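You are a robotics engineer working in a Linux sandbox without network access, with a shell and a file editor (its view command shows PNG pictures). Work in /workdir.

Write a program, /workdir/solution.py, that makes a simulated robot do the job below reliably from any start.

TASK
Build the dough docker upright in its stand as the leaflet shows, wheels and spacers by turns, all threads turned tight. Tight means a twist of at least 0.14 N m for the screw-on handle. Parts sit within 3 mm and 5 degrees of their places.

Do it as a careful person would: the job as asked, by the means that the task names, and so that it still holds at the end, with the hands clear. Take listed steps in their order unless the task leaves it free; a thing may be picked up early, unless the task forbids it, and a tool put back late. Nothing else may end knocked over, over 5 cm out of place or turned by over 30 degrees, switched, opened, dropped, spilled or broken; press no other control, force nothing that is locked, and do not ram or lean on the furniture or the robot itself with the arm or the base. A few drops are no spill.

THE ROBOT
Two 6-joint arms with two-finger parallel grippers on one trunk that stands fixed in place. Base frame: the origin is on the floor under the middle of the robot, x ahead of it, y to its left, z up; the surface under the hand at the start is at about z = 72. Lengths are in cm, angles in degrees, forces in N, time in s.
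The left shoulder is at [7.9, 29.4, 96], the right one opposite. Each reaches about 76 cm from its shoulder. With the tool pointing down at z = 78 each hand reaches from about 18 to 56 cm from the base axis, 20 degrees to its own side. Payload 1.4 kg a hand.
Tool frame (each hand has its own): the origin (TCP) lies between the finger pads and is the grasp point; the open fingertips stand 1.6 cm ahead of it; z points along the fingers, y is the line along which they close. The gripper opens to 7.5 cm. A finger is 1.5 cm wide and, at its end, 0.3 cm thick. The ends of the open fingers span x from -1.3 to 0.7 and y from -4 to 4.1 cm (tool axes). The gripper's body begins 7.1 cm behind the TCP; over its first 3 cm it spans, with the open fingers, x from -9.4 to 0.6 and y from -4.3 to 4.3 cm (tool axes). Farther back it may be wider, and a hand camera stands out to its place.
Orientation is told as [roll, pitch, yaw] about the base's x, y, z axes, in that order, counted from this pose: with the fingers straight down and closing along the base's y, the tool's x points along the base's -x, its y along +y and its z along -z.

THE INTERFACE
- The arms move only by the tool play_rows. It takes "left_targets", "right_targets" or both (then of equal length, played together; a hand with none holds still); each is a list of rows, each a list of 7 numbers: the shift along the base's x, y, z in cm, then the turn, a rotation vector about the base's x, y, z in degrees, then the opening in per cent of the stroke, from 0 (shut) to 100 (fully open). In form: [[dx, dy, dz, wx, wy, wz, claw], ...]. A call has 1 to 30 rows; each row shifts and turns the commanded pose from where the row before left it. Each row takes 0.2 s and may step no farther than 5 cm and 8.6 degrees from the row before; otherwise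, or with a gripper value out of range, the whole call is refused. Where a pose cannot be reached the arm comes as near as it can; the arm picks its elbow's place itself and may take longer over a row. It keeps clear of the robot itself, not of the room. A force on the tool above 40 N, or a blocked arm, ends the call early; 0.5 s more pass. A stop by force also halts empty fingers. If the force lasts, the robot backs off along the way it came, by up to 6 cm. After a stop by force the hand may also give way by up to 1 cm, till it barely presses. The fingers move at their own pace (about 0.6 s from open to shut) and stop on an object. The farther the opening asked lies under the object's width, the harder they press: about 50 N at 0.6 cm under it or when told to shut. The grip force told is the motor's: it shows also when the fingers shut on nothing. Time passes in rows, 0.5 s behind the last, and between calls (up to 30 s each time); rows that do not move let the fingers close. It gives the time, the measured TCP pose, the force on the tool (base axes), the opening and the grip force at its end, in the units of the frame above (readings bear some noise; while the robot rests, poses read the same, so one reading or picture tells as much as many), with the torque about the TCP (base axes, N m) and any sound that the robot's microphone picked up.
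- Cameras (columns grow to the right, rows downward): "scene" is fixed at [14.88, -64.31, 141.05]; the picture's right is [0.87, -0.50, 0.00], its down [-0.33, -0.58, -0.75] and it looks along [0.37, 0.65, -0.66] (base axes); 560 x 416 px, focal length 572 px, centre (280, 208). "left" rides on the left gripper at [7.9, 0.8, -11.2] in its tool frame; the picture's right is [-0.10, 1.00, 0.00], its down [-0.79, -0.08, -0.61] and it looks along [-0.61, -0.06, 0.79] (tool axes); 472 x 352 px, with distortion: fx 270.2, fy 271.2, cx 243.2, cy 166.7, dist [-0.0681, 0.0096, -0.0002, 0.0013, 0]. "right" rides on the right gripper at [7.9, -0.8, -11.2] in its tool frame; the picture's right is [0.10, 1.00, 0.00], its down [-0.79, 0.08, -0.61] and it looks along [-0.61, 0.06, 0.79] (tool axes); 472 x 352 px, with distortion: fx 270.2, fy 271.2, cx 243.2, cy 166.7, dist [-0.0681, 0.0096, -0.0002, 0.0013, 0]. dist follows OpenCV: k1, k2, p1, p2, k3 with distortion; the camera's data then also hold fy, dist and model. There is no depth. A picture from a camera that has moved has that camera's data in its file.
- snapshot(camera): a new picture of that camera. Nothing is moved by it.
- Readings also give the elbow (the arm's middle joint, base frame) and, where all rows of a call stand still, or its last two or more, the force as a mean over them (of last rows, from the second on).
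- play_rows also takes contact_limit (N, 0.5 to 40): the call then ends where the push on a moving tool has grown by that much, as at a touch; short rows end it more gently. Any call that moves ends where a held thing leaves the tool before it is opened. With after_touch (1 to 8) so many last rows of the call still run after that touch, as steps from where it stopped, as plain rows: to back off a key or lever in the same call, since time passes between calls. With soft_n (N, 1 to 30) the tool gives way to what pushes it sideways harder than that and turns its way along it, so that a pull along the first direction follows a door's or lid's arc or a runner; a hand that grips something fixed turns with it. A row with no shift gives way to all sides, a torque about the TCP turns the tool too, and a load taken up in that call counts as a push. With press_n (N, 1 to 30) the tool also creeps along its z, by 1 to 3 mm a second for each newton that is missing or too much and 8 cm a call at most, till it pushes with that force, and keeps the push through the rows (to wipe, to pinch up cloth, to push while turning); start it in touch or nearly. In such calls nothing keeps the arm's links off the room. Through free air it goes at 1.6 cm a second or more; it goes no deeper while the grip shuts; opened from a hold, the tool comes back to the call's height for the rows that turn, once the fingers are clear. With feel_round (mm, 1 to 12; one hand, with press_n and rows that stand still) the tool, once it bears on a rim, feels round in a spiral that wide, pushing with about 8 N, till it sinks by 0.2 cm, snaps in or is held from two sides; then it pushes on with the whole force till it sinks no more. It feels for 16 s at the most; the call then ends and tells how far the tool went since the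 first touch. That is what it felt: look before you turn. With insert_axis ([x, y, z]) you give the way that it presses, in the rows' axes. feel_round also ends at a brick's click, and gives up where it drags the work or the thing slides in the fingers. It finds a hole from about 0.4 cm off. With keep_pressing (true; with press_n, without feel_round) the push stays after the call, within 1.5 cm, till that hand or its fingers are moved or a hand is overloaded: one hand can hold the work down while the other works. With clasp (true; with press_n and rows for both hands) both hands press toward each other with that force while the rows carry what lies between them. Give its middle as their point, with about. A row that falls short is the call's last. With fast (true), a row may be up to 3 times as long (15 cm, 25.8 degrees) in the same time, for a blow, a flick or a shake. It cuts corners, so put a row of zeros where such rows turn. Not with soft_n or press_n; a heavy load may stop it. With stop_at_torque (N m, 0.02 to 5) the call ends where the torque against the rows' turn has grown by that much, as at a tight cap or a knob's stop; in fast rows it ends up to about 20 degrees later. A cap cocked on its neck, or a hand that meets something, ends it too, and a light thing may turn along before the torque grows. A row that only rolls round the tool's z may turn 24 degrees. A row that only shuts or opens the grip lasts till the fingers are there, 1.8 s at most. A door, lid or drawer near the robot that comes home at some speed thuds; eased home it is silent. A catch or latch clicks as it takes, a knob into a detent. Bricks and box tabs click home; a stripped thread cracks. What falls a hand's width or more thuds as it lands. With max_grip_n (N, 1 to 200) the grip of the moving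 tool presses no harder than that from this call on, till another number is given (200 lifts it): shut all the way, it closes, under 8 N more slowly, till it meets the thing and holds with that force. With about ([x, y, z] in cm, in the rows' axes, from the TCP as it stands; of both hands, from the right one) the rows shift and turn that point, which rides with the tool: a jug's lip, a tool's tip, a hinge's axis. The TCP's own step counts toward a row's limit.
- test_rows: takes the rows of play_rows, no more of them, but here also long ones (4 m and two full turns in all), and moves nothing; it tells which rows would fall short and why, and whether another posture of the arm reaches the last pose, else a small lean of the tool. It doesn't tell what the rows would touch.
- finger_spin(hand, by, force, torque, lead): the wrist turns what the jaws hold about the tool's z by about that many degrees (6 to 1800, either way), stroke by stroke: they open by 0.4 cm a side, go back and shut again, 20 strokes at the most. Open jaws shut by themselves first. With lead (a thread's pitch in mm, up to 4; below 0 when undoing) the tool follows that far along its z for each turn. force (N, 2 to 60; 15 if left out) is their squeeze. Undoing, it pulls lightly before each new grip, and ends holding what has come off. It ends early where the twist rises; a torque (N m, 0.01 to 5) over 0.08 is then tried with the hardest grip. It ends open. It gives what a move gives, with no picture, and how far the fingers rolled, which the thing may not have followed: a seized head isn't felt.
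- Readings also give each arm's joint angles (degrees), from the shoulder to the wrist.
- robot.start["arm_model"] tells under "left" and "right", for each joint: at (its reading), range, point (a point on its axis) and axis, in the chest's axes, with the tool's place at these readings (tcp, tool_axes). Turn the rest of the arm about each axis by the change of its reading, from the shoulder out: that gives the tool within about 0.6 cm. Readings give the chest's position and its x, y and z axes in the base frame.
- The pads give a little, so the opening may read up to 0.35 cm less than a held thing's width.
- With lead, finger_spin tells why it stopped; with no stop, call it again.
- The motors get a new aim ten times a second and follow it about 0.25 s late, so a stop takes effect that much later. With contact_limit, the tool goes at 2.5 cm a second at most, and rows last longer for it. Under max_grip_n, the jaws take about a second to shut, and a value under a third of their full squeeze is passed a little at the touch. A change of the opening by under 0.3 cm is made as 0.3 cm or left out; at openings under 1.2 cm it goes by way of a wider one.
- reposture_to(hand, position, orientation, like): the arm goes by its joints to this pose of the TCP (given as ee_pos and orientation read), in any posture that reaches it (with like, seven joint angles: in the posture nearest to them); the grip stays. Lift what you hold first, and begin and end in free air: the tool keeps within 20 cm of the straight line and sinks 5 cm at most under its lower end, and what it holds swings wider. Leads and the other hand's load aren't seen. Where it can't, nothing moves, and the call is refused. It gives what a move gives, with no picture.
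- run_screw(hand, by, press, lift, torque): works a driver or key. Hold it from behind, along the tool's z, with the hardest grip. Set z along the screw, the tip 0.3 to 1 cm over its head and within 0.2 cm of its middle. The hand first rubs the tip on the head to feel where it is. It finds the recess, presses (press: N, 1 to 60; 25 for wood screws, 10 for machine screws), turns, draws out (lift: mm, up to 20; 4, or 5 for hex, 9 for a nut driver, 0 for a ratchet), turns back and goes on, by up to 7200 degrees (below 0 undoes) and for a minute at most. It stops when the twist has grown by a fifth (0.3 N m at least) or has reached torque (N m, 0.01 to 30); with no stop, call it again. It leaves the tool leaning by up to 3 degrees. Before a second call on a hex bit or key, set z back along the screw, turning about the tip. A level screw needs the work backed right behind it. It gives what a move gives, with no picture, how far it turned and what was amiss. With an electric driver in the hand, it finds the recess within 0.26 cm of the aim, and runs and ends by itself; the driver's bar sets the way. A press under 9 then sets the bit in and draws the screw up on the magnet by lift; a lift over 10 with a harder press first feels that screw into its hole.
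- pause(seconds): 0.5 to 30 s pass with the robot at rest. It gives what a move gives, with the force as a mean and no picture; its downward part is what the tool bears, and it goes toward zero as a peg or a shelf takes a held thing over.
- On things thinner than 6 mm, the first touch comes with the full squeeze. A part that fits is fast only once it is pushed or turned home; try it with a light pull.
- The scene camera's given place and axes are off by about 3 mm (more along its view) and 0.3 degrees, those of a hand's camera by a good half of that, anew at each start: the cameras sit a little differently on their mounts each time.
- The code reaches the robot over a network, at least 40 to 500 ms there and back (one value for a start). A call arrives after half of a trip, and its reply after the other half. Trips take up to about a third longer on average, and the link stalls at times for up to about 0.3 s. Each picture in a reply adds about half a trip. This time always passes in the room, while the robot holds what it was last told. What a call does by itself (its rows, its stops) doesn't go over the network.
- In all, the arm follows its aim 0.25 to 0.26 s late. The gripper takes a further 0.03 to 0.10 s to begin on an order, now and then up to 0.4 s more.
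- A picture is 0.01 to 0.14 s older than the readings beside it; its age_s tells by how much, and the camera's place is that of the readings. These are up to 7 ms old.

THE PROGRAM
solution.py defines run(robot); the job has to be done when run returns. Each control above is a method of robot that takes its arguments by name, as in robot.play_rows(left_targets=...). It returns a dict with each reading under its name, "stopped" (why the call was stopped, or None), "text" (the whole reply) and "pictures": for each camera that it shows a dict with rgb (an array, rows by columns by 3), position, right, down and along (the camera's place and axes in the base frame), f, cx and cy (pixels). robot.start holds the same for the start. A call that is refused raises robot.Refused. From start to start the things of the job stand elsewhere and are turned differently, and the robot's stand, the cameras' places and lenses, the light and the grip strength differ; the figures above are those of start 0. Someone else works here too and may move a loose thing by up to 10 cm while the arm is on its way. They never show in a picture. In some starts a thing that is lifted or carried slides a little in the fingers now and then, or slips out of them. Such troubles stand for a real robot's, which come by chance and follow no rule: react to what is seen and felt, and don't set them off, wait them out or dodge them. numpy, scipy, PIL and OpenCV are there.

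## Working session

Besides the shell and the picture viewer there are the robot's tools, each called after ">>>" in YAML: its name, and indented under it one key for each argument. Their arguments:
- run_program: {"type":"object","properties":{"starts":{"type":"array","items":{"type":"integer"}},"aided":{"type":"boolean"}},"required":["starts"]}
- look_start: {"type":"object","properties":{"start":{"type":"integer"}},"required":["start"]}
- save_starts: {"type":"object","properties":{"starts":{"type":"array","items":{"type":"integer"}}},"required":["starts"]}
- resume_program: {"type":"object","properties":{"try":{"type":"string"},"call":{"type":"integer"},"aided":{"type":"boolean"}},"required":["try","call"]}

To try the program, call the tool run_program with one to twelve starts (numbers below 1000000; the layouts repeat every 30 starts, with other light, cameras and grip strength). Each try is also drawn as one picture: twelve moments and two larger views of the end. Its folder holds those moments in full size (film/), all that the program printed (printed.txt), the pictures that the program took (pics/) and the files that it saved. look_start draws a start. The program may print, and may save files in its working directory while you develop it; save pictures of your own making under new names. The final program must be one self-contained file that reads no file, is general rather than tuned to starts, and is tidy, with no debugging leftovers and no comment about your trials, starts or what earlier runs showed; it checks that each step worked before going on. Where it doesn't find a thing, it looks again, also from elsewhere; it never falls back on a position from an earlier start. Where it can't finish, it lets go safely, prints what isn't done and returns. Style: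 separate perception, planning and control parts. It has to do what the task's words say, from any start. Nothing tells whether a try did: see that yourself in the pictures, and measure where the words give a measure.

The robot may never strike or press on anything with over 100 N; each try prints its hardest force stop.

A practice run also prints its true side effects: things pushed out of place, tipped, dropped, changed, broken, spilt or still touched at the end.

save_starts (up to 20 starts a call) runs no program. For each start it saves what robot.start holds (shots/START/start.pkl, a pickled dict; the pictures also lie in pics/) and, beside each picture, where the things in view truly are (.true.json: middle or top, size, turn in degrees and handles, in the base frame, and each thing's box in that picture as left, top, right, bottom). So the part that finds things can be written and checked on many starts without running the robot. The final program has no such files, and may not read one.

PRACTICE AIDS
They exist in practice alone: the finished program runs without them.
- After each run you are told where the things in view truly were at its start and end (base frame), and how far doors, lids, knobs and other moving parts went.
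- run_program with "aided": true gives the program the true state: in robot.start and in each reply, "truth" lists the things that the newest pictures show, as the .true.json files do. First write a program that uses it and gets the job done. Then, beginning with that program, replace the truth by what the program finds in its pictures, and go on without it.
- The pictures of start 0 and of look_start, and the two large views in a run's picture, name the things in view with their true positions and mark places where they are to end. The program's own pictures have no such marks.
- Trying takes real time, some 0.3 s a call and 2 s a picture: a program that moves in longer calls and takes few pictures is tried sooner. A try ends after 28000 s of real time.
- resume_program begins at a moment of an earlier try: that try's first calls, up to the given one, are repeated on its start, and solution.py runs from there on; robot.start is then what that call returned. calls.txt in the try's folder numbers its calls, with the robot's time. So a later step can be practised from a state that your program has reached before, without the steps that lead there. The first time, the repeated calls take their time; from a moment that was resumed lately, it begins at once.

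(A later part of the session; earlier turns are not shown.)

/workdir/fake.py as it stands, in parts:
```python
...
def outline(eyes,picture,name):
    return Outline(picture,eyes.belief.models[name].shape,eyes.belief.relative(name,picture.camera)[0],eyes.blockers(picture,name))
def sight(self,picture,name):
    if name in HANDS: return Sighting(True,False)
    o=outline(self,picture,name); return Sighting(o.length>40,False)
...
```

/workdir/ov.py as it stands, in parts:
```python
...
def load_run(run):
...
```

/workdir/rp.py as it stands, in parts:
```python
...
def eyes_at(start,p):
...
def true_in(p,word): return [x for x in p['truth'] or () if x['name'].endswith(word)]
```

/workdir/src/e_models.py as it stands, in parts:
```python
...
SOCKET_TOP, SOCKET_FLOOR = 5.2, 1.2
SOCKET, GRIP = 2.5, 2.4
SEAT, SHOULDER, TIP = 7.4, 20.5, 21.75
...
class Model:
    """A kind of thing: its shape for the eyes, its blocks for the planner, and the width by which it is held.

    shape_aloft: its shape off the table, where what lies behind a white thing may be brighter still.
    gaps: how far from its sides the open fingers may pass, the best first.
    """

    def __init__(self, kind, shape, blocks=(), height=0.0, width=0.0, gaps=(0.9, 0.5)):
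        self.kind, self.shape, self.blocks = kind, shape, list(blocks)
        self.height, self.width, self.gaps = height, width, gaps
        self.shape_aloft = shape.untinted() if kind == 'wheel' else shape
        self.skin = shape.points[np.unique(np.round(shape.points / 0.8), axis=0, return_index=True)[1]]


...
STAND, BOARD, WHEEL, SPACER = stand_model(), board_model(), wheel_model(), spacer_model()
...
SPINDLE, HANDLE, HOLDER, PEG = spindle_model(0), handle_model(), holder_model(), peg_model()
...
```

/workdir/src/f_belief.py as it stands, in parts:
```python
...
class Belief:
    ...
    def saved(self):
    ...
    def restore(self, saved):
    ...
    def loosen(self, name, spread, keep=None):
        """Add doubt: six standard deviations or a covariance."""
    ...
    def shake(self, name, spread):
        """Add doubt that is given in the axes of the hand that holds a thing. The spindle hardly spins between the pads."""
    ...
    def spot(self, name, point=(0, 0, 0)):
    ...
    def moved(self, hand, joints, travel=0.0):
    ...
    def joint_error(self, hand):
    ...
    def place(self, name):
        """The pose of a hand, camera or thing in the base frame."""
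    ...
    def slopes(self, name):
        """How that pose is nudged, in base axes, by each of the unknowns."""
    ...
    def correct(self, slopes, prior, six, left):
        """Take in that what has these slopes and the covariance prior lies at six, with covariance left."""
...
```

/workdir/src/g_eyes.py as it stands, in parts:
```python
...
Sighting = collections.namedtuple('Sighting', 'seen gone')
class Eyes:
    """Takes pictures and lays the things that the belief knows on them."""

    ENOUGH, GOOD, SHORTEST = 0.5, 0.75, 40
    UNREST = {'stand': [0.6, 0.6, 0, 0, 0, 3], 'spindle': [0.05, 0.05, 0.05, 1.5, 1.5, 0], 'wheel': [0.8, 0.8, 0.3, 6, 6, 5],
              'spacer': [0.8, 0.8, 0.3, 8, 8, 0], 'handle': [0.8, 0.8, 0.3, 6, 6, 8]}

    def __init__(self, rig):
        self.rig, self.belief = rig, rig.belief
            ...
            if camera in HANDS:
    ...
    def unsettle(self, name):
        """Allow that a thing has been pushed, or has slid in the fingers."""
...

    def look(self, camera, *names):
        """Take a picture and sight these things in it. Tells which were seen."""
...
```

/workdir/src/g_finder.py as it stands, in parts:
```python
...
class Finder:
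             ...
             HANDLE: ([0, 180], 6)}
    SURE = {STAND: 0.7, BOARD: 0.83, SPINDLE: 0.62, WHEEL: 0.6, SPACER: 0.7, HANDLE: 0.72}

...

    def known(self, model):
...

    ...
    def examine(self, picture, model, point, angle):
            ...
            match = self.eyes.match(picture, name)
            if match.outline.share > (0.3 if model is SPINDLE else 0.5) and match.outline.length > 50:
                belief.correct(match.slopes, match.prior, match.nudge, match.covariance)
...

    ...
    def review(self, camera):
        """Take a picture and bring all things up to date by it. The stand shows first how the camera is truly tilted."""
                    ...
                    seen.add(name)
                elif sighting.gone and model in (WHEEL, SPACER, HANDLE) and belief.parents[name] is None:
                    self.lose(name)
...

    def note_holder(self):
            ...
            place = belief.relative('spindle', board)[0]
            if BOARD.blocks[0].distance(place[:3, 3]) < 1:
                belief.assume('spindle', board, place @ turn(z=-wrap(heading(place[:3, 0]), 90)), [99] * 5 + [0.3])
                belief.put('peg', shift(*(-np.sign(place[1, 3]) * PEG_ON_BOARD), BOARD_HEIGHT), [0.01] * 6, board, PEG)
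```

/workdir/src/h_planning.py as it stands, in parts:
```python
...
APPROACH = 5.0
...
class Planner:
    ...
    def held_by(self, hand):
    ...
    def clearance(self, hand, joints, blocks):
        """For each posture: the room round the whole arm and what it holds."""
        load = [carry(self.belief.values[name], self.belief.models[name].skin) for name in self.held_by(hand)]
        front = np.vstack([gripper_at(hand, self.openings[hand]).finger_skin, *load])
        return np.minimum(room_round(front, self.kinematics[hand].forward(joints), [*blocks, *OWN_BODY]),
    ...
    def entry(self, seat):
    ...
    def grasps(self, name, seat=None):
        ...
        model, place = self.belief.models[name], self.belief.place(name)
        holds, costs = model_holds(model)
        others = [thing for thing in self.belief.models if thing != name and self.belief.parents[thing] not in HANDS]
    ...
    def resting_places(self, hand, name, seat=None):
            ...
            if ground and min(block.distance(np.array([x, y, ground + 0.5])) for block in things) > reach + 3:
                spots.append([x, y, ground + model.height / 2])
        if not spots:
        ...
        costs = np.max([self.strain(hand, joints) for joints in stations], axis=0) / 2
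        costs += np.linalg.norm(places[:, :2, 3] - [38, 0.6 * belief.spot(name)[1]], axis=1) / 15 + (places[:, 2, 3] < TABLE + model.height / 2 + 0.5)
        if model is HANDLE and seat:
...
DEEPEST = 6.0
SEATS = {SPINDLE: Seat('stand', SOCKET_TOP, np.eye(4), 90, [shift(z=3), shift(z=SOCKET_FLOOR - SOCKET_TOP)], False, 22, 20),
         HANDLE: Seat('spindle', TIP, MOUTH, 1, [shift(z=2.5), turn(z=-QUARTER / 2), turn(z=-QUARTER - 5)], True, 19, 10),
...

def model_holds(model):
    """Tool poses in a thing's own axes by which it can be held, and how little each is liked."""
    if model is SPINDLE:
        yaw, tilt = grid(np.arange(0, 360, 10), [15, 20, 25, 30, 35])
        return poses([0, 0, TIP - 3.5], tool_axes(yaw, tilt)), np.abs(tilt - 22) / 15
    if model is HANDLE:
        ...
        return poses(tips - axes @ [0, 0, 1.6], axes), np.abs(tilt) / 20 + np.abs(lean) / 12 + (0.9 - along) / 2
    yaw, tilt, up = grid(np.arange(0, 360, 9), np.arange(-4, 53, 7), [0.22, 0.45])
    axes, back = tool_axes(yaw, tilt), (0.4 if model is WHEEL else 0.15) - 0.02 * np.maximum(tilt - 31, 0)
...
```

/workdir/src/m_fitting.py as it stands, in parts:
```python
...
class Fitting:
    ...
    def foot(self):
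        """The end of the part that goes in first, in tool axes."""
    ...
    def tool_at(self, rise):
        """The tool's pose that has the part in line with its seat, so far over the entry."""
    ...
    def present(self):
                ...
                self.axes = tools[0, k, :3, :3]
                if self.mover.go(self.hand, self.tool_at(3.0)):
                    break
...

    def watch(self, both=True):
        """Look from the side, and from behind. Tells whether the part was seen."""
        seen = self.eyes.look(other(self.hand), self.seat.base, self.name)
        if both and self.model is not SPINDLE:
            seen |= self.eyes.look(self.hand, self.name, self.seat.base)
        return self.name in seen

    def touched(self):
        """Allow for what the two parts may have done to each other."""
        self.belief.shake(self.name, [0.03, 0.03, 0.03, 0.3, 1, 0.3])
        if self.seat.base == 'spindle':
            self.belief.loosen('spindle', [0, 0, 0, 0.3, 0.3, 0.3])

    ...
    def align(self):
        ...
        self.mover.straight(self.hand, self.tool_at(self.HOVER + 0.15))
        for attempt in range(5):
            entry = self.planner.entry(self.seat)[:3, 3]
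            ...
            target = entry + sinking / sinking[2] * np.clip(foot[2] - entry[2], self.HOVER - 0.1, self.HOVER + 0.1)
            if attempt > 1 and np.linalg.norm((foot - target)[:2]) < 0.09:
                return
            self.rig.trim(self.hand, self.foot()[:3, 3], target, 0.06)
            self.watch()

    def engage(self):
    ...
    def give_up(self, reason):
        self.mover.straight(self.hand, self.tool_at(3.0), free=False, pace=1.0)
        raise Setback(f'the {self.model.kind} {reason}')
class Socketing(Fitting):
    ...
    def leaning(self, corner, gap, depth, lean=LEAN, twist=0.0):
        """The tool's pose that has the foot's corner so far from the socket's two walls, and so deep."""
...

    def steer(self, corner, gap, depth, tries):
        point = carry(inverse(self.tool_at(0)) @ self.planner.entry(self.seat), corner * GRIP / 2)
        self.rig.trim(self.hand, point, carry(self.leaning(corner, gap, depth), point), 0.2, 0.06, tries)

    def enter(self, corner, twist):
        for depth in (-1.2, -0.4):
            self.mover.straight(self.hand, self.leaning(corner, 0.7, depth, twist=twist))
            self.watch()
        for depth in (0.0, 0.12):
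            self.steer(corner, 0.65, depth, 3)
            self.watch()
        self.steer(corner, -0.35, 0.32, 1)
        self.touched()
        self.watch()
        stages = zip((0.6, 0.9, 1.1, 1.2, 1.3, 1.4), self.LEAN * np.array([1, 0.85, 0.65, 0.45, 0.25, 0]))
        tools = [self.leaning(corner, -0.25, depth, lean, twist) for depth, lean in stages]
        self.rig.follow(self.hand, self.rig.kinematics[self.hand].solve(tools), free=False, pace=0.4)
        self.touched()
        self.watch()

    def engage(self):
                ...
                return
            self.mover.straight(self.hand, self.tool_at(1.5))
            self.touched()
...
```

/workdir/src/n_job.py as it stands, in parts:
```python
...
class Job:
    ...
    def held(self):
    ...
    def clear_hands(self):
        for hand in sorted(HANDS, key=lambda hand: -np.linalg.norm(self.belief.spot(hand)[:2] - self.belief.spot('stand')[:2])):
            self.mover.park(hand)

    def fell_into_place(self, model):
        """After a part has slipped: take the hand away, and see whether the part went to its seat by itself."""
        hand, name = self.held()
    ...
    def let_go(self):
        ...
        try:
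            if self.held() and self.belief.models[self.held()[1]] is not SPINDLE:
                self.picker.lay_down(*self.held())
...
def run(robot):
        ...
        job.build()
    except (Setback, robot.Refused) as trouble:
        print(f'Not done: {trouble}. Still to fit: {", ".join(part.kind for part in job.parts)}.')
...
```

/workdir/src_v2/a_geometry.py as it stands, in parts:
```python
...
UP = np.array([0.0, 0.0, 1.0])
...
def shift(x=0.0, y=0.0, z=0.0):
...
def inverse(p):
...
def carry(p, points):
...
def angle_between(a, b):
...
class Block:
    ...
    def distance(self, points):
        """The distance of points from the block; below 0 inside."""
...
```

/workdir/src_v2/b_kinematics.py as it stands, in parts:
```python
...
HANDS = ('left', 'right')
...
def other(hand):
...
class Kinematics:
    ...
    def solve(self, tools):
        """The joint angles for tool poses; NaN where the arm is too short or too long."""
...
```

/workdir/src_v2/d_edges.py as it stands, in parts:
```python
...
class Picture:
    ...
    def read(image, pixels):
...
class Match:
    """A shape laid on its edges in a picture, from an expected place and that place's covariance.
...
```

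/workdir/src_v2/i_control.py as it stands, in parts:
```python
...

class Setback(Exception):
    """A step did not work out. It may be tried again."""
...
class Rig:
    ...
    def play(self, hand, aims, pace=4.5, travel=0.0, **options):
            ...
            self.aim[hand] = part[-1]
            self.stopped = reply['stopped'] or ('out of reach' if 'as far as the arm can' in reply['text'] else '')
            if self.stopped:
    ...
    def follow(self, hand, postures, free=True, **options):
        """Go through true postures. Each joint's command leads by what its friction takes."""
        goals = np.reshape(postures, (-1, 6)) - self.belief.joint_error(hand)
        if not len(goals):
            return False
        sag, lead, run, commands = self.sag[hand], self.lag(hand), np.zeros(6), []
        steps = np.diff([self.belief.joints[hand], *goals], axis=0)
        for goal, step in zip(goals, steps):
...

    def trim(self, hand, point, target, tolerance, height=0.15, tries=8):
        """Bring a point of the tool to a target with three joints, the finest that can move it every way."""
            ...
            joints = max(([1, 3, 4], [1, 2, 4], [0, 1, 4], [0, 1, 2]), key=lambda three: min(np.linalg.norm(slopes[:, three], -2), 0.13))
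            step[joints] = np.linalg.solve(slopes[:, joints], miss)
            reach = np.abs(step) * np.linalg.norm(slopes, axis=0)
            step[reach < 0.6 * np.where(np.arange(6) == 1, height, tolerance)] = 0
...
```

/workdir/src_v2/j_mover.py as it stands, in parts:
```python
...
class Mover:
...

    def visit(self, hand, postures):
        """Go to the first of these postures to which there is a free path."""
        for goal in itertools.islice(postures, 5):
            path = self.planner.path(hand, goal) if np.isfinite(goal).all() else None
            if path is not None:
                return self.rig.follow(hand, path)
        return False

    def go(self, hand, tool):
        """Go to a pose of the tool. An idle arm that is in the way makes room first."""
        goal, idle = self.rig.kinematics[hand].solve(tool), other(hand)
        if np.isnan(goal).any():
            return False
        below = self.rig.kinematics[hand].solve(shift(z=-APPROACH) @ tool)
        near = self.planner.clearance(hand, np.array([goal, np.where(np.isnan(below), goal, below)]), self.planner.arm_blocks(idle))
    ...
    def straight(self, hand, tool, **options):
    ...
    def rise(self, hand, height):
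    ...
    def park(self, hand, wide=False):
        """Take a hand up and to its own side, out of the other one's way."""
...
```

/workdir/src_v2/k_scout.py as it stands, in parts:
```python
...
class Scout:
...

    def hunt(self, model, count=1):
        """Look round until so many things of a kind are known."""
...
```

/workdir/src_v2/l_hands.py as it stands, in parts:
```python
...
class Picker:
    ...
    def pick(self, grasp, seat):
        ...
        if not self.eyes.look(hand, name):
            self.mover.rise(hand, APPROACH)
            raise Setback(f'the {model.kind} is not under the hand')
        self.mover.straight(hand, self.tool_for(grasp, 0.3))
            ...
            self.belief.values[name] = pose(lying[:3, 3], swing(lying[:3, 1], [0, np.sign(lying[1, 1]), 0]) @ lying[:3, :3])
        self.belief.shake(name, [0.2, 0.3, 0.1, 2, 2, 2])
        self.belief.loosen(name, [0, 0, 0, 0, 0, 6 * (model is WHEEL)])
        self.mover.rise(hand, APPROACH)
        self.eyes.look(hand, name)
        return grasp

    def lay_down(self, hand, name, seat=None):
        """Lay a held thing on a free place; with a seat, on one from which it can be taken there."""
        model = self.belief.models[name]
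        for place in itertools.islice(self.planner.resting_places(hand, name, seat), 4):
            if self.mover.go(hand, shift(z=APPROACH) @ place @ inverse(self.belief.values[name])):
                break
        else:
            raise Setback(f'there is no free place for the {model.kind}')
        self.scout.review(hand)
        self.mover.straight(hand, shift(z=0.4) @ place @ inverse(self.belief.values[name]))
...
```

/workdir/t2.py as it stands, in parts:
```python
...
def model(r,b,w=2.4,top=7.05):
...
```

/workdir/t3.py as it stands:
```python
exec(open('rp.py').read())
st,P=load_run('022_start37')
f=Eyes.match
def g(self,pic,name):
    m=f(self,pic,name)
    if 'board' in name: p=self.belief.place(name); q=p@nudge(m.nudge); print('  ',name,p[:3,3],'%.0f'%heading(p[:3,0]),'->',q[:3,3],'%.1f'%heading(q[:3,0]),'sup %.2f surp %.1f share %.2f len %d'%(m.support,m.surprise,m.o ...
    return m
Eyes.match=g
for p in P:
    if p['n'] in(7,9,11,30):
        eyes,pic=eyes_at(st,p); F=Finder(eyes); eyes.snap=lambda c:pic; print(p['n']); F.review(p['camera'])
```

```bash
cd /workdir && cat > ed.py <<'E'
def sub(f,a,b):
    import glob
    f=glob.glob('/workdir/src/'+f+'*')[0]; s=open(f).read(); assert s.count(a)==1,(f,a,s.count(a)); open(f,'w').write(s.replace(a,b))
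def cut(f,a,b,new):
    """replace from the start of a up to the start of b"""
    import glob
    f=glob.glob('/workdir/src/'+f+'*')[0]; s=open(f).read(); assert s.count(a)==1,(f,a,s.count(a)); i=s.index(a); j=s.index(b,i+1) if b else len(s); open(f,'w').write(s[:i]+new+s[j:])
E
python3 - <<'E'
from ed import *
# perception
cut('g_eyes','    def sight(','    def look(','''    def rematch(self, picture, name, match):
        """Where a thing fits poorly, see whether it has moved. The held spindle may have slid far down."""
        belief = self.belief
        before = after = belief.saved()
        bar, shortest = max(match.score, self.ENOUGH) + 0.08, 0.7 * match.outline.length
        for slide in np.arange(0, 5.5, 1.3) if name == 'spindle' and belief.parents[name] in HANDS else [0]:
            belief.values[name] = belief.values[name] @ shift(z=-slide)
            self.unsettle(name)
            trial = self.match(picture, name)
            if trial.score > bar and trial.outline.length > shortest:
                match, bar, after = trial, trial.score, belief.saved()
            belief.restore(before)
        belief.restore(after)
        return match

    def sight(self, picture, name):
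        """Refine the belief by one thing in one picture, if it is seen there."""
        belief, match = self.belief, self.match(picture, name)
        if match.outline.length < (Match.SHORTEST if name in HANDS else self.SHORTEST):
            return Sighting(False, False)
        if match.score < self.GOOD and name not in HANDS:
            match = self.rematch(picture, name, match)
        seen = match.support >= self.ENOUGH and match.surprise < 30
        if seen:
            belief.correct(match.slopes, match.prior, match.nudge, match.covariance)
        in_view = match.outline.share > (0.3 if belief.models.get(name) is BOARD else 0.75)
        return Sighting(seen, in_view and match.support < 0.42)

''')
sub('g_eyes',"'handle': [0.8, 0.8, 0.3, 6, 6, 8]}","'handle': [0.8, 0.8, 0.3, 6, 6, 8], 'board': [0.6, 0.6, 0, 0, 0, 2]}")
sub('g_finder',"BOARD: 0.83,","BOARD: 0.87,")
sub('g_finder',"match.outline.share > (0.3 if model is SPINDLE else 0.5)","match.outline.share > (0.3 if model in (SPINDLE, BOARD) else 0.5)")
sub('g_finder',"model in (WHEEL, SPACER, HANDLE) and belief.parents[name] is None","model is not SPINDLE and belief.parents[name] is None")
sub('g_finder',"""            if BOARD.blocks[0].distance(place[:3, 3]) < 1:
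""","""            if BOARD.blocks[0].distance(place[:3, 3]) < 1 and np.linalg.norm(belief.spot('spindle') - belief.spot('holder')) < 1.5:
""")
sub('k_scout',"""            self.mover.park(hand)

    def views""","""            self.mover.park(hand)
        self.hunt(BOARD, 2, needed=False)

    def views""")
cut('k_scout','    def hunt(',None,'''    def hunt(self, model, count=1, needed=True):
        """Look round until so many things of a kind are known."""
        views = self.views(model)
        while len(self.finder.known(model)) < count:
            if next(views, None) is None:
                if needed:
                    raise Setback(f'no {model.kind} was found')
                return
''')
# planning
sub('h_plan',"""        load = [carry(self.belief.values[name], self.belief.models[name].skin) for name in self.held_by(hand)]
""","""        load = [carry(self.belief.values[name] @ shift(z=-slide), self.belief.models[name].skin)
                for name in self.held_by(hand) for slide in {0.0, self.belief.models[name].slide}]
""")
sub('e_mod',"""    gaps: how far from its sides the open fingers may pass, the best first.
""","""    gaps: how far from its sides the open fingers may pass, the best first.
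    rest: the height of its origin over the ground. slide: how far it may slide down in the fingers and still be held.
""")
sub('e_mod',"""        self.shape_aloft =""","""        self.rest, self.slide = (0.0, 2.5) if kind == 'spindle' else (height / 2, 0.0)
        self.shape_aloft =""")
sub('h_plan',"holds, costs = model_holds(model)","holds, costs = model_holds(model, seat)")
sub('h_plan','''def model_holds(model):
    """Tool poses in a thing's own axes by which it can be held, and how little each is liked."""''','''def model_holds(model, seat):
    """Tool poses in a thing's own axes by which it can be held, and how little each is liked. Steep ones don't do for a seat."""''')
sub('h_plan',"np.arange(-4, 53, 7)","np.arange(17 if seat else -4, 53, 7)")
sub('h_plan',"TIP - 3.5]","TIP - 4.5]")
sub('h_plan',"[shift(z=3), shift(z=SOCKET_FLOOR","[shift(z=5), shift(z=SOCKET_FLOOR")
sub('h_plan',"ground + model.height / 2])","ground + model.rest])")
sub('h_plan',"TABLE + model.height / 2 + 0.5)","TABLE + model.rest + 0.5)")
# control
sub('i_con',"""        goals = np.reshape(postures, (-1, 6)) - self.belief.joint_error(hand)
        if not len(goals):
            return False
""","""        goals = np.reshape(postures, (-1, 6)) - self.belief.joint_error(hand)
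        if not len(goals) or np.isnan(goals).any():
            self.stopped = OUT_OF_REACH
            return False
""")
sub('i_con',"('out of reach' if","(OUT_OF_REACH if")
sub('i_con',"class Setback(","OUT_OF_REACH = 'out of reach'\n\n\nclass Setback(")
sub('i_con',"height=0.15, tries=8","height=0.15, tries=4")
sub('i_con',"""            step[joints] = np.linalg.solve(slopes[:, joints], miss)
""","""            step[joints] = np.clip(np.linalg.solve(slopes[:, joints], miss), -6, 6)
""")
cut('j_mov','    def visit(','    def go(','''    def visit(self, hand, postures):
        """Go to the first of these postures to which there is a free path. Where the arm shies from the body, it goes on anew."""
        for goal in itertools.islice(postures, 5):
            for _ in range(2):
                path = self.planner.path(hand, goal) if np.isfinite(goal).all() else None
                if path is None:
                    break
                if self.rig.follow(hand, path):
                    return True
                if self.rig.stopped != OUT_OF_REACH:
                    return False
        return False

''')
# hands
cut('l_hands',"        self.belief.shake(name, [0.2, 0.3, 0.1, 2, 2, 2])","    def lay_down",'''        self.belief.shake(name, [0.2, 0.3, 0.1, 2, 2, 2])
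        self.belief.loosen(name, [0, 0, 0, 0, 0, 6 * (model is WHEEL)])
        self.lift_clear(hand, name)
        return grasp

    def lift_clear(self, hand, name):
        """Lift until the thing itself is seen to be high enough, as it may slide in the fingers."""
        wanted = self.belief.spot(name)[2] + APPROACH + self.belief.models[name].slide
        for _ in range(3):
            self.mover.rise(hand, wanted - self.belief.spot(name)[2])
            self.eyes.look(hand, name)
            if self.belief.spot(name)[2] > wanted - 1.2:
                return

''')
sub('l_hands',"if self.mover.go(hand, shift(z=APPROACH) @ place","if self.mover.go(hand, shift(z=APPROACH + model.slide) @ place")
sub('l_hands',"""        self.mover.rise(hand, APPROACH)
        self.scout.review(hand)""","""        self.mover.rise(hand, APPROACH + model.slide)
        self.scout.review(hand)""")
sub('n_job',"if self.held() and self.belief.models[self.held()[1]] is not SPINDLE:","if self.held():")
sub('n_job',"except (Setback, robot.Refused) as trouble","except (Setback, robot.Refused, np.linalg.LinAlgError) as trouble")
# fitting
sub('m_fit',"self.mover.go(self.hand, self.tool_at(3.0))","self.mover.go(self.hand, self.tool_at(3.0 + self.model.slide))")
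sub('m_fit',"self.mover.straight(self.hand, self.tool_at(3.0), free=False, pace=1.0)","self.mover.straight(self.hand, self.tool_at(3.0 + self.model.slide), free=False, pace=1.0)")
cut('m_fit','    def watch(','    def touched(','''    def watch(self, both=True):
        """Look from the side, and from behind. Tells whether the part was seen."""
        seen = self.eyes.look(other(self.hand), self.seat.base, self.name)
        if both:
            seen |= self.eyes.look(self.hand, self.name, self.seat.base)
        return self.name in seen

    def keep_in_sight(self, both=True):
        if not self.watch(both) and not self.watch():
            self.give_up('is lost from sight')

''')
sub('m_fit',"""            if attempt > 1 and np.linalg.norm((foot - target)[:2]) < 0.09:
                return
            self.rig.trim(self.hand, self.foot()[:3, 3], target, 0.06)
            self.watch()
""","""            if attempt > 1 and np.linalg.norm((foot - target)[:2]) < 0.09:
                return
            self.rig.trim(self.hand, self.foot()[:3, 3], target, 0.07)
            self.keep_in_sight()
""")
sub('m_fit',"for attempt in range(5):","for attempt in range(7):")
cut('m_fit','    def steer(','        stages =','''    def steer(self, corner, gap, depth, tries):
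        """Bring the low corner there. Gives by how much it is then seen to be off."""
        point = carry(inverse(self.tool_at(0)) @ self.planner.entry(self.seat), corner * GRIP / 2)
        self.rig.trim(self.hand, point, carry(self.leaning(corner, gap, depth), point), 0.2, 0.06, tries)
        if gap < 0:
            self.touched()
        self.keep_in_sight(both=False)
        return np.linalg.norm(carry(self.belief.place(self.hand), point) - carry(self.leaning(corner, gap, depth), point))

    def enter(self, corner, twist):
        for depth in (-2.0, -0.5):
            self.mover.straight(self.hand, self.leaning(corner, 0.7, depth, twist=twist))
            self.keep_in_sight(both=depth < -1)
        if self.steer(corner, 0.65, -0.05, 3) > 0.6 or self.steer(corner, 0.6, 0.15, 2) > 0.6:
            return
        self.steer(corner, -0.15, 0.32, 1)
        self.steer(corner, -0.4, 0.45, 1)
''')
sub('m_fit',"""pace=0.4)
        self.touched()
        self.watch()""","""pace=0.4)
        self.touched()
        self.watch(both=False)""")
sub('m_fit',"zip((0.6, 0.9,","zip((0.7, 0.9,")
sub('m_fit',"self.leaning(corner, -0.25, depth","self.leaning(corner, -0.3, depth")
sub('m_fit',"self.mover.straight(self.hand, self.tool_at(1.5))","self.mover.straight(self.hand, self.tool_at(2.0))")
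E
cat > t4.py <<'E'
exec(open('rp.py').read())
st,P=load_run('022_start37')
for p in P:
    if p['n'] in(44,46,50):
        eyes,pic=eyes_at(st,p); B=eyes.belief
        if p['n']>44: B.values['spindle']=v0
        v0=B.values['spindle']
        if p['n']==50: eyes.sight(pic,'stand')
        t=time.time(); s=eyes.sight(pic,'spindle'); print(p['n'],s,B.spot('spindle',[0,0,TIP/2]),'tilt %.1f'%angle_between(UP,B.place('spindle')[:3,2]),true_in(p,'spindle')[0]['centre'],eyes.match(pic,'spindle').support,time.time()-t)
E
python3 t4.py; python3 t3.py | grep "board 1" | head -3; python3 fake.py 7 6 14 8 27 2>&1 | tail -12
```

```text
44 Sighting(seen=np.True_, gone=np.False_) [ 34.44 -37.37  85.45] tilt 1.0 [34.7, -37.2, 85.3] 0.8919827226423415 1.8574645519256592
46 Sighting(seen=False, gone=np.False_) [39.12 -1.3  91.21] tilt 9.8 [38.9, -2.4, 87.7] 0.300627556164769 1.4729790687561035
50 Sighting(seen=np.True_, gone=np.False_) [38.92 -1.99 87.74] tilt 5.7 [39.0, -2.3, 87.7] 0.7414148467757751 0.8947041034698486
   board 1 [ 33.5 -24.   72. ] 4 -> [ 32.38 -24.95  72.61] 3.2 sup 0.77 surp 10.9 share 0.53 len 412
   board 1 [ 33.5 -24.   72. ] 94 -> [ 35.23 -27.25  72.37] 93.3 sup 0.88 surp 11.3 share 0.46 len 356
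   board 1 [39.5  8.5 72. ] 88 -> [43.82  5.44 72.06] 93.1 sup 0.47 surp 9.9 share 0.61 len 364
7 S17 spi:r0.4 whe:l0.0 spa:r0.1 whe:l0.0 spa:r0.1 whe:l0.1 spa:l0.9 whe:l0.8 spa:l1.6 whe:l0.9 han:r2.1 calls 334 pics 182 t 775 25s
6 S10 spi:r0.6 whe:l0.0 spa:r0.0 whe:l0.0 spa:r0.1 whe:l0.1 spa:r1.1 whe:r0.5 spa:r3.7 whe:l0.9 han:r3.6 calls 323 pics 175 t 750 24s
14 S35 spi:r0.6 whe:l0.1 spa:r0.1 whe:l0.1 spa:r0.1 whe:l0.2 spa:l1.2 whe:l0.5 spa:r5.9 whe:l1.3 han:r3.3 calls 353 pics 200 t 834 28s
8 S17 spi:r0.5 whe:l0.0 spa:r0.1 whe:l0.1 spa:r0.1 whe:l0.1 spa:r0.9 whe:l0.2 spa:l3.2 whe:l1.2 han:r2.1 calls 335 pics 182 t 776 31s
27 S17 spi:r0.6 whe:l0.0 spa:r0.1 whe:l0.0 spa:r0.1 whe:l0.1 spa:r1.4 whe:r0.7 spa:r2.8 whe:l0.9 han:r2.9 calls 334 pics 182 t 757 22s
```

```bash
cd /workdir && ./mk.sh && wc -l src/*.py solution.py && cat mk.sh build.py devkit.py sm.py
```

```text
   210 src/a_geometry.py
    90 src/b_kinematics.py
   254 src/d_edges.py
   141 src/e_models.py
   132 src/f_belief.py
   109 src/g_eyes.py
   192 src/g_finder.py
   270 src/h_planning.py
   154 src/i_control.py
    56 src/j_mover.py
    85 src/k_scout.py
   118 src/l_hands.py
   236 src/m_fitting.py
   162 src/n_job.py
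  2302 solution.py
  4511 total
#!/bin/sh
# usage: mk.sh [state.pkl] [extra.py] -> solution.py = sources + devkit
cd /workdir; (cat src/*.py devkit.py
if [ -n "$1" ]; then python3 -c "import base64,zlib,sys;print('STATE=pickle.loads(zlib.decompress(base64.b64decode(%r)))'%base64.b64encode(zlib.compress(open('$1','rb').read())))"; else echo STATE=None; fi
if [ -n "$2" ]; then cat $2; fi) > solution.py; python3 -c "import ast;ast.parse(open('solution.py').read())"
import glob
def source(): return ''.join(open(f).read() for f in sorted(glob.glob('/workdir/src/*.py')))
if __name__=='__main__':
    open('/workdir/solution.py','w').write(source()); open('/workdir/lib.py','w').write(source())


# ---------------------------------------------------------------- development kit
import io,pickle,sys,time,base64,zlib,traceback
np.set_printoptions(precision=2,suppress=True,linewidth=220)
LOGF=open('log.txt','w'); PICS=[]; DEV=dict(calls=0,truth=None,t=0,pic=None)
def log(*a): print('%4d %6.1f'%(DEV['calls'],DEV['t']),*a,file=LOGF,flush=True)
_print=print
def say(*a): _print('[%d]'%DEV['calls'],*a); log('SAY',*a)
class Tap:
    def __init__(self,robot): self.robot,self.start,self.Refused=robot,robot.start,robot.Refused
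    def __getattr__(self,name):
        def call(**k):
            r=getattr(self.robot,name)(**k); DEV['calls']+=1; DEV['t']=r.get('time_s',DEV['t'])
            if r.get('truth'): DEV['truth']=r['truth'] if isinstance(r['truth'],list) else r['truth']['things']
            if name=='snapshot': DEV['pic']=r['pictures'][k['camera']]
            for l in r['text'].split('\n'):
                if name!='snapshot' and l.strip() and not l.startswith(('left_','right_','chest','time_s','left joints','right joints','truth')):
                    (log if 'torque grew' in l else say)('TEXT',l[:200])
            return r
        return call
def after(cls,name,fn):
    f=getattr(cls,name)
    def g(self,*a,**k):
        r=f(self,*a,**k); fn(self,r,*a,**k); return r
    setattr(cls,name,g)
def before(cls,name,fn):
    f=getattr(cls,name)
    def g(self,*a,**k):
        fn(self,*a,**k); return f(self,*a,**k)
    setattr(cls,name,g)
NAMED={'STAND':STAND,'BOARD':BOARD,'WHEEL':WHEEL,'SPACER':SPACER,'SPINDLE':SPINDLE,'HANDLE':HANDLE,'HOLDER':HOLDER,'PEG':PEG}
def plain(B):
    return dict(d={k:v for k,v in B.__dict__.items() if k not in('kinematics','models')},
        models={n:next((k for k,v in NAMED.items() if v is m),None) or sum(s.material in('red',None) for s in m.shape.solids) for n,m in B.models.items()})
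def unplain(B,st):
    B.__dict__.update(st['d']); B.models={n:NAMED[k] if k in NAMED else spindle_model(k) for n,k in st['models'].items()}
def _snap(self,picture,camera):
    picture.n=DEV['calls']; picture.marks=[]; st=plain(self.belief); st['d']['covariance']=np.float32(st['d']['covariance'])
    data={k:v for k,v in DEV['pic'].items() if k!='rgb'}
    PICS.append(dict(n=picture.n,camera=camera,data=data,openings=dict(self.rig.openings),belief=pickle.dumps(st),marks=picture.marks,truth=DEV['truth']))
after(Eyes,'snap',_snap)
LAST=[]
after(Eyes,'match',lambda self,m,*a:LAST.append(m))
before(Eyes,'sight',lambda *a:LAST.clear())
def _sight(self,s,picture,name):
    m=max(LAST,key=lambda m:m.score)
    if m.outline.length>=25:
        log('   see',picture.camera[:-7],name,'ok' if s.seen else 'GONE' if s.gone else 'NO','/'.join('%.2f'%x.support for x in LAST),'len %d share %.2f surp %.0f'%(m.outline.length,m.outline.share,m.surprise),m.nudge)
        picture.marks.append((name,np.float16(m.outline.pixels),s.seen))
after(Eyes,'sight',_sight)
after(Finder,'examine',lambda self,score,picture,model,point,angle:score>.45 and log('   find',model.kind,point,'%.2f'%score,'ok' if score>=self.SURE[model] else 'NO'))
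def _follow(self,r,hand,postures,**k):
    if len(postures):
        e=self.belief.place(hand)[:3,3]-self.kinematics[hand].forward(np.reshape(postures,(-1,6))[-1])[:3,3]
        log('  go',sys._getframe(2).f_code.co_name,hand,self.belief.spot(hand),'miss',e,'F',np.array(self.reading[hand+'_contact_force']),'Tz',self.reading[hand+'_wrist_torque'][2],'w',self.openings[hand])
after(Rig,'follow',_follow)
after(Rig,'grip',lambda self,r,hand,w:log('  grip',hand,r,self.openings[hand]))
after(Mover,'visit',lambda self,r,hand,*a:r or log('  NOVISIT',hand,sys._getframe(2).f_code.co_name))
def true_of(word):
    return ' '.join('%s y%d t%d'%(x['centre'],x['yaw'],x['tilt']) for x in DEV['truth'] or () if x['name'].endswith(word))
before(Picker,'pick',lambda self,g,seat:log('PICK',g.name,g.hand,'cost %.2f'%g.cost,self.belief.spot(g.name),'slope %.0f'%angle_between(UP,self.belief.place(g.name)[:3,2]),'tilt %.0f'%angle_between(-UP,g.hold[:3,2]),'relay'*(not seat)))
after(Picker,'pick',lambda self,g,*a:log('HELD',g.name,nudge_of(self.belief.values[g.name]@g.hold),self.belief.joint_error(g.hand)))
after(Fitting,'watch',lambda self,r,**k:log(' OFF',sys._getframe(2).f_code.co_name,self.offset(),'tilt %.1f'%angle_between(self.planner.entry(self.seat)[:3,2],(self.belief.place(self.hand)@self.foot())[:3,2]),
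    'yaw %.1f'%wrap(heading(self.belief.relative(self.name,self.seat.base)[0][:3,0]),90),self.belief.doubt(self.name,self.seat.base,self.seat.foot)[:3]))
for cls,name in((Scout,'survey'),(Scout,'views'),(Picker,'lay_down'),(Fitting,'present'),(Fitting,'engage'),(Job,'fell_into_place'),(Job,'shows'),(Screwing,'undo'),(Screwing,'resists')):
    before(cls,name,lambda self,*a,name=name:log(name.upper(),*[getattr(x,'kind',x) for x in a if isinstance(x,(str,Model))]))
after(Screwing,'tighten',lambda self,r,*a:log('TIGHTEN',r,self.strokes))
after(Scout,'survey',lambda self,r:log('MISSING',{m.kind:self.finder.missing(m) for m in Finder.COUNT if self.finder.missing(m)}))
def save(job,model):
    r=job.rig; name=lambda m:next(k for k,v in NAMED.items() if v is m)
    st=dict(B=plain(job.belief),rig={k:getattr(r,k) for k in('aim','openings','claw','sag','bands','mounts','grips')},start=DEV['start'],calls=DEV['calls'],count=job.count,parts=len(job.parts),
        wanted={name(m):n for m,n in job.finder.wanted.items()},failed=job.planner.failed_grasps)
    pickle.dump(st,open('state_%d.pkl'%DEV['calls'],'wb')); log('STEP',model.kind,job.count)
before(Job,'persist',save)
_Job=Job
def Job(robot):
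    if not STATE:
        DEV['start']={k:v for k,v in robot.start.items() if k!='truth'}; DEV['start']['pictures']={c:{**d,'rgb':np.zeros((4,4,3))} for c,d in robot.start['pictures'].items()}
        return _Job(robot)
    now=robot.start; DEV['start']=robot.start=STATE['start']; DEV['calls']=STATE['calls']; job=_Job(robot); r=job.rig; robot.start=now
    for k,v in STATE['rig'].items(): getattr(r,k).update(v)
    unplain(job.belief,STATE['B']); job.count=STATE['count']; job.parts=job.parts[-STATE['parts']:]
    job.finder.wanted={NAMED[k]:n for k,n in STATE['wanted'].items()}; job.planner.failed_grasps=STATE['failed']; job.planner.keep_out=job.scout.far_wall()
    return job
_run=run
def run(robot):
    global print
    print=lambda *a,**k:_print(*a,**k) if k else say(*a)
    try: _run(Tap(robot))
    except Exception: say(traceback.format_exc()[-900:])
    finally: pickle.dump((DEV['start'],PICS),open('pics.pkl','wb')); say('END t',DEV['t'],'cpu %.0f'%time.process_time())
"""sm.py run... : one line per step"""
import sys,re,glob
for d in [d for a in sys.argv[1:] for d in sorted(glob.glob(f'runs/{a}'))]:
    L=open(d+'/log.txt').read().split('\n'); print('==',d)
    idx=[i for i,l in enumerate(L) if ' STEP ' in l]+[len(L)-2]
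    for a,b in zip(idx,idx[1:]):
        S=L[a:b]; c=lambda w:sum(w in l for l in S); n=lambda l:int(l.split()[0]); t=lambda l:float(l.split()[1])
        ev=[]; prev=''
        for l in S:
            if ' OFF ' in l:
                v=re.search(r'\[(.*?)\]',l).group(1).split(); v=' '.join('%.2f'%float(x) for x in v)
                if 'OFF engage' in l and 'OFF align' in prev[0]: ev.append('(%s > %s)'%(prev[1],v))
                prev=(l,v)
        pk=[l.split('PICK')[1].split() for l in S if 'PICK' in l]
        print('%4d %-9s calls %3d t %3.0f trims %3d push %d'%(n(S[0]),' '.join(S[0].split()[3:]),n(L[b])-n(S[0]),t(L[b])-t(S[0]),c('go trim'),c('OFF push')),','.join(p[2 if p[1].isdigit() else 1][0]+p[p.index('tilt')+1] for p in pk),' '.join(ev)[:170])
        for l in S:
            if ' SAY ' in l or 'NOVISIT' in l: print('       ',l[:150])
```

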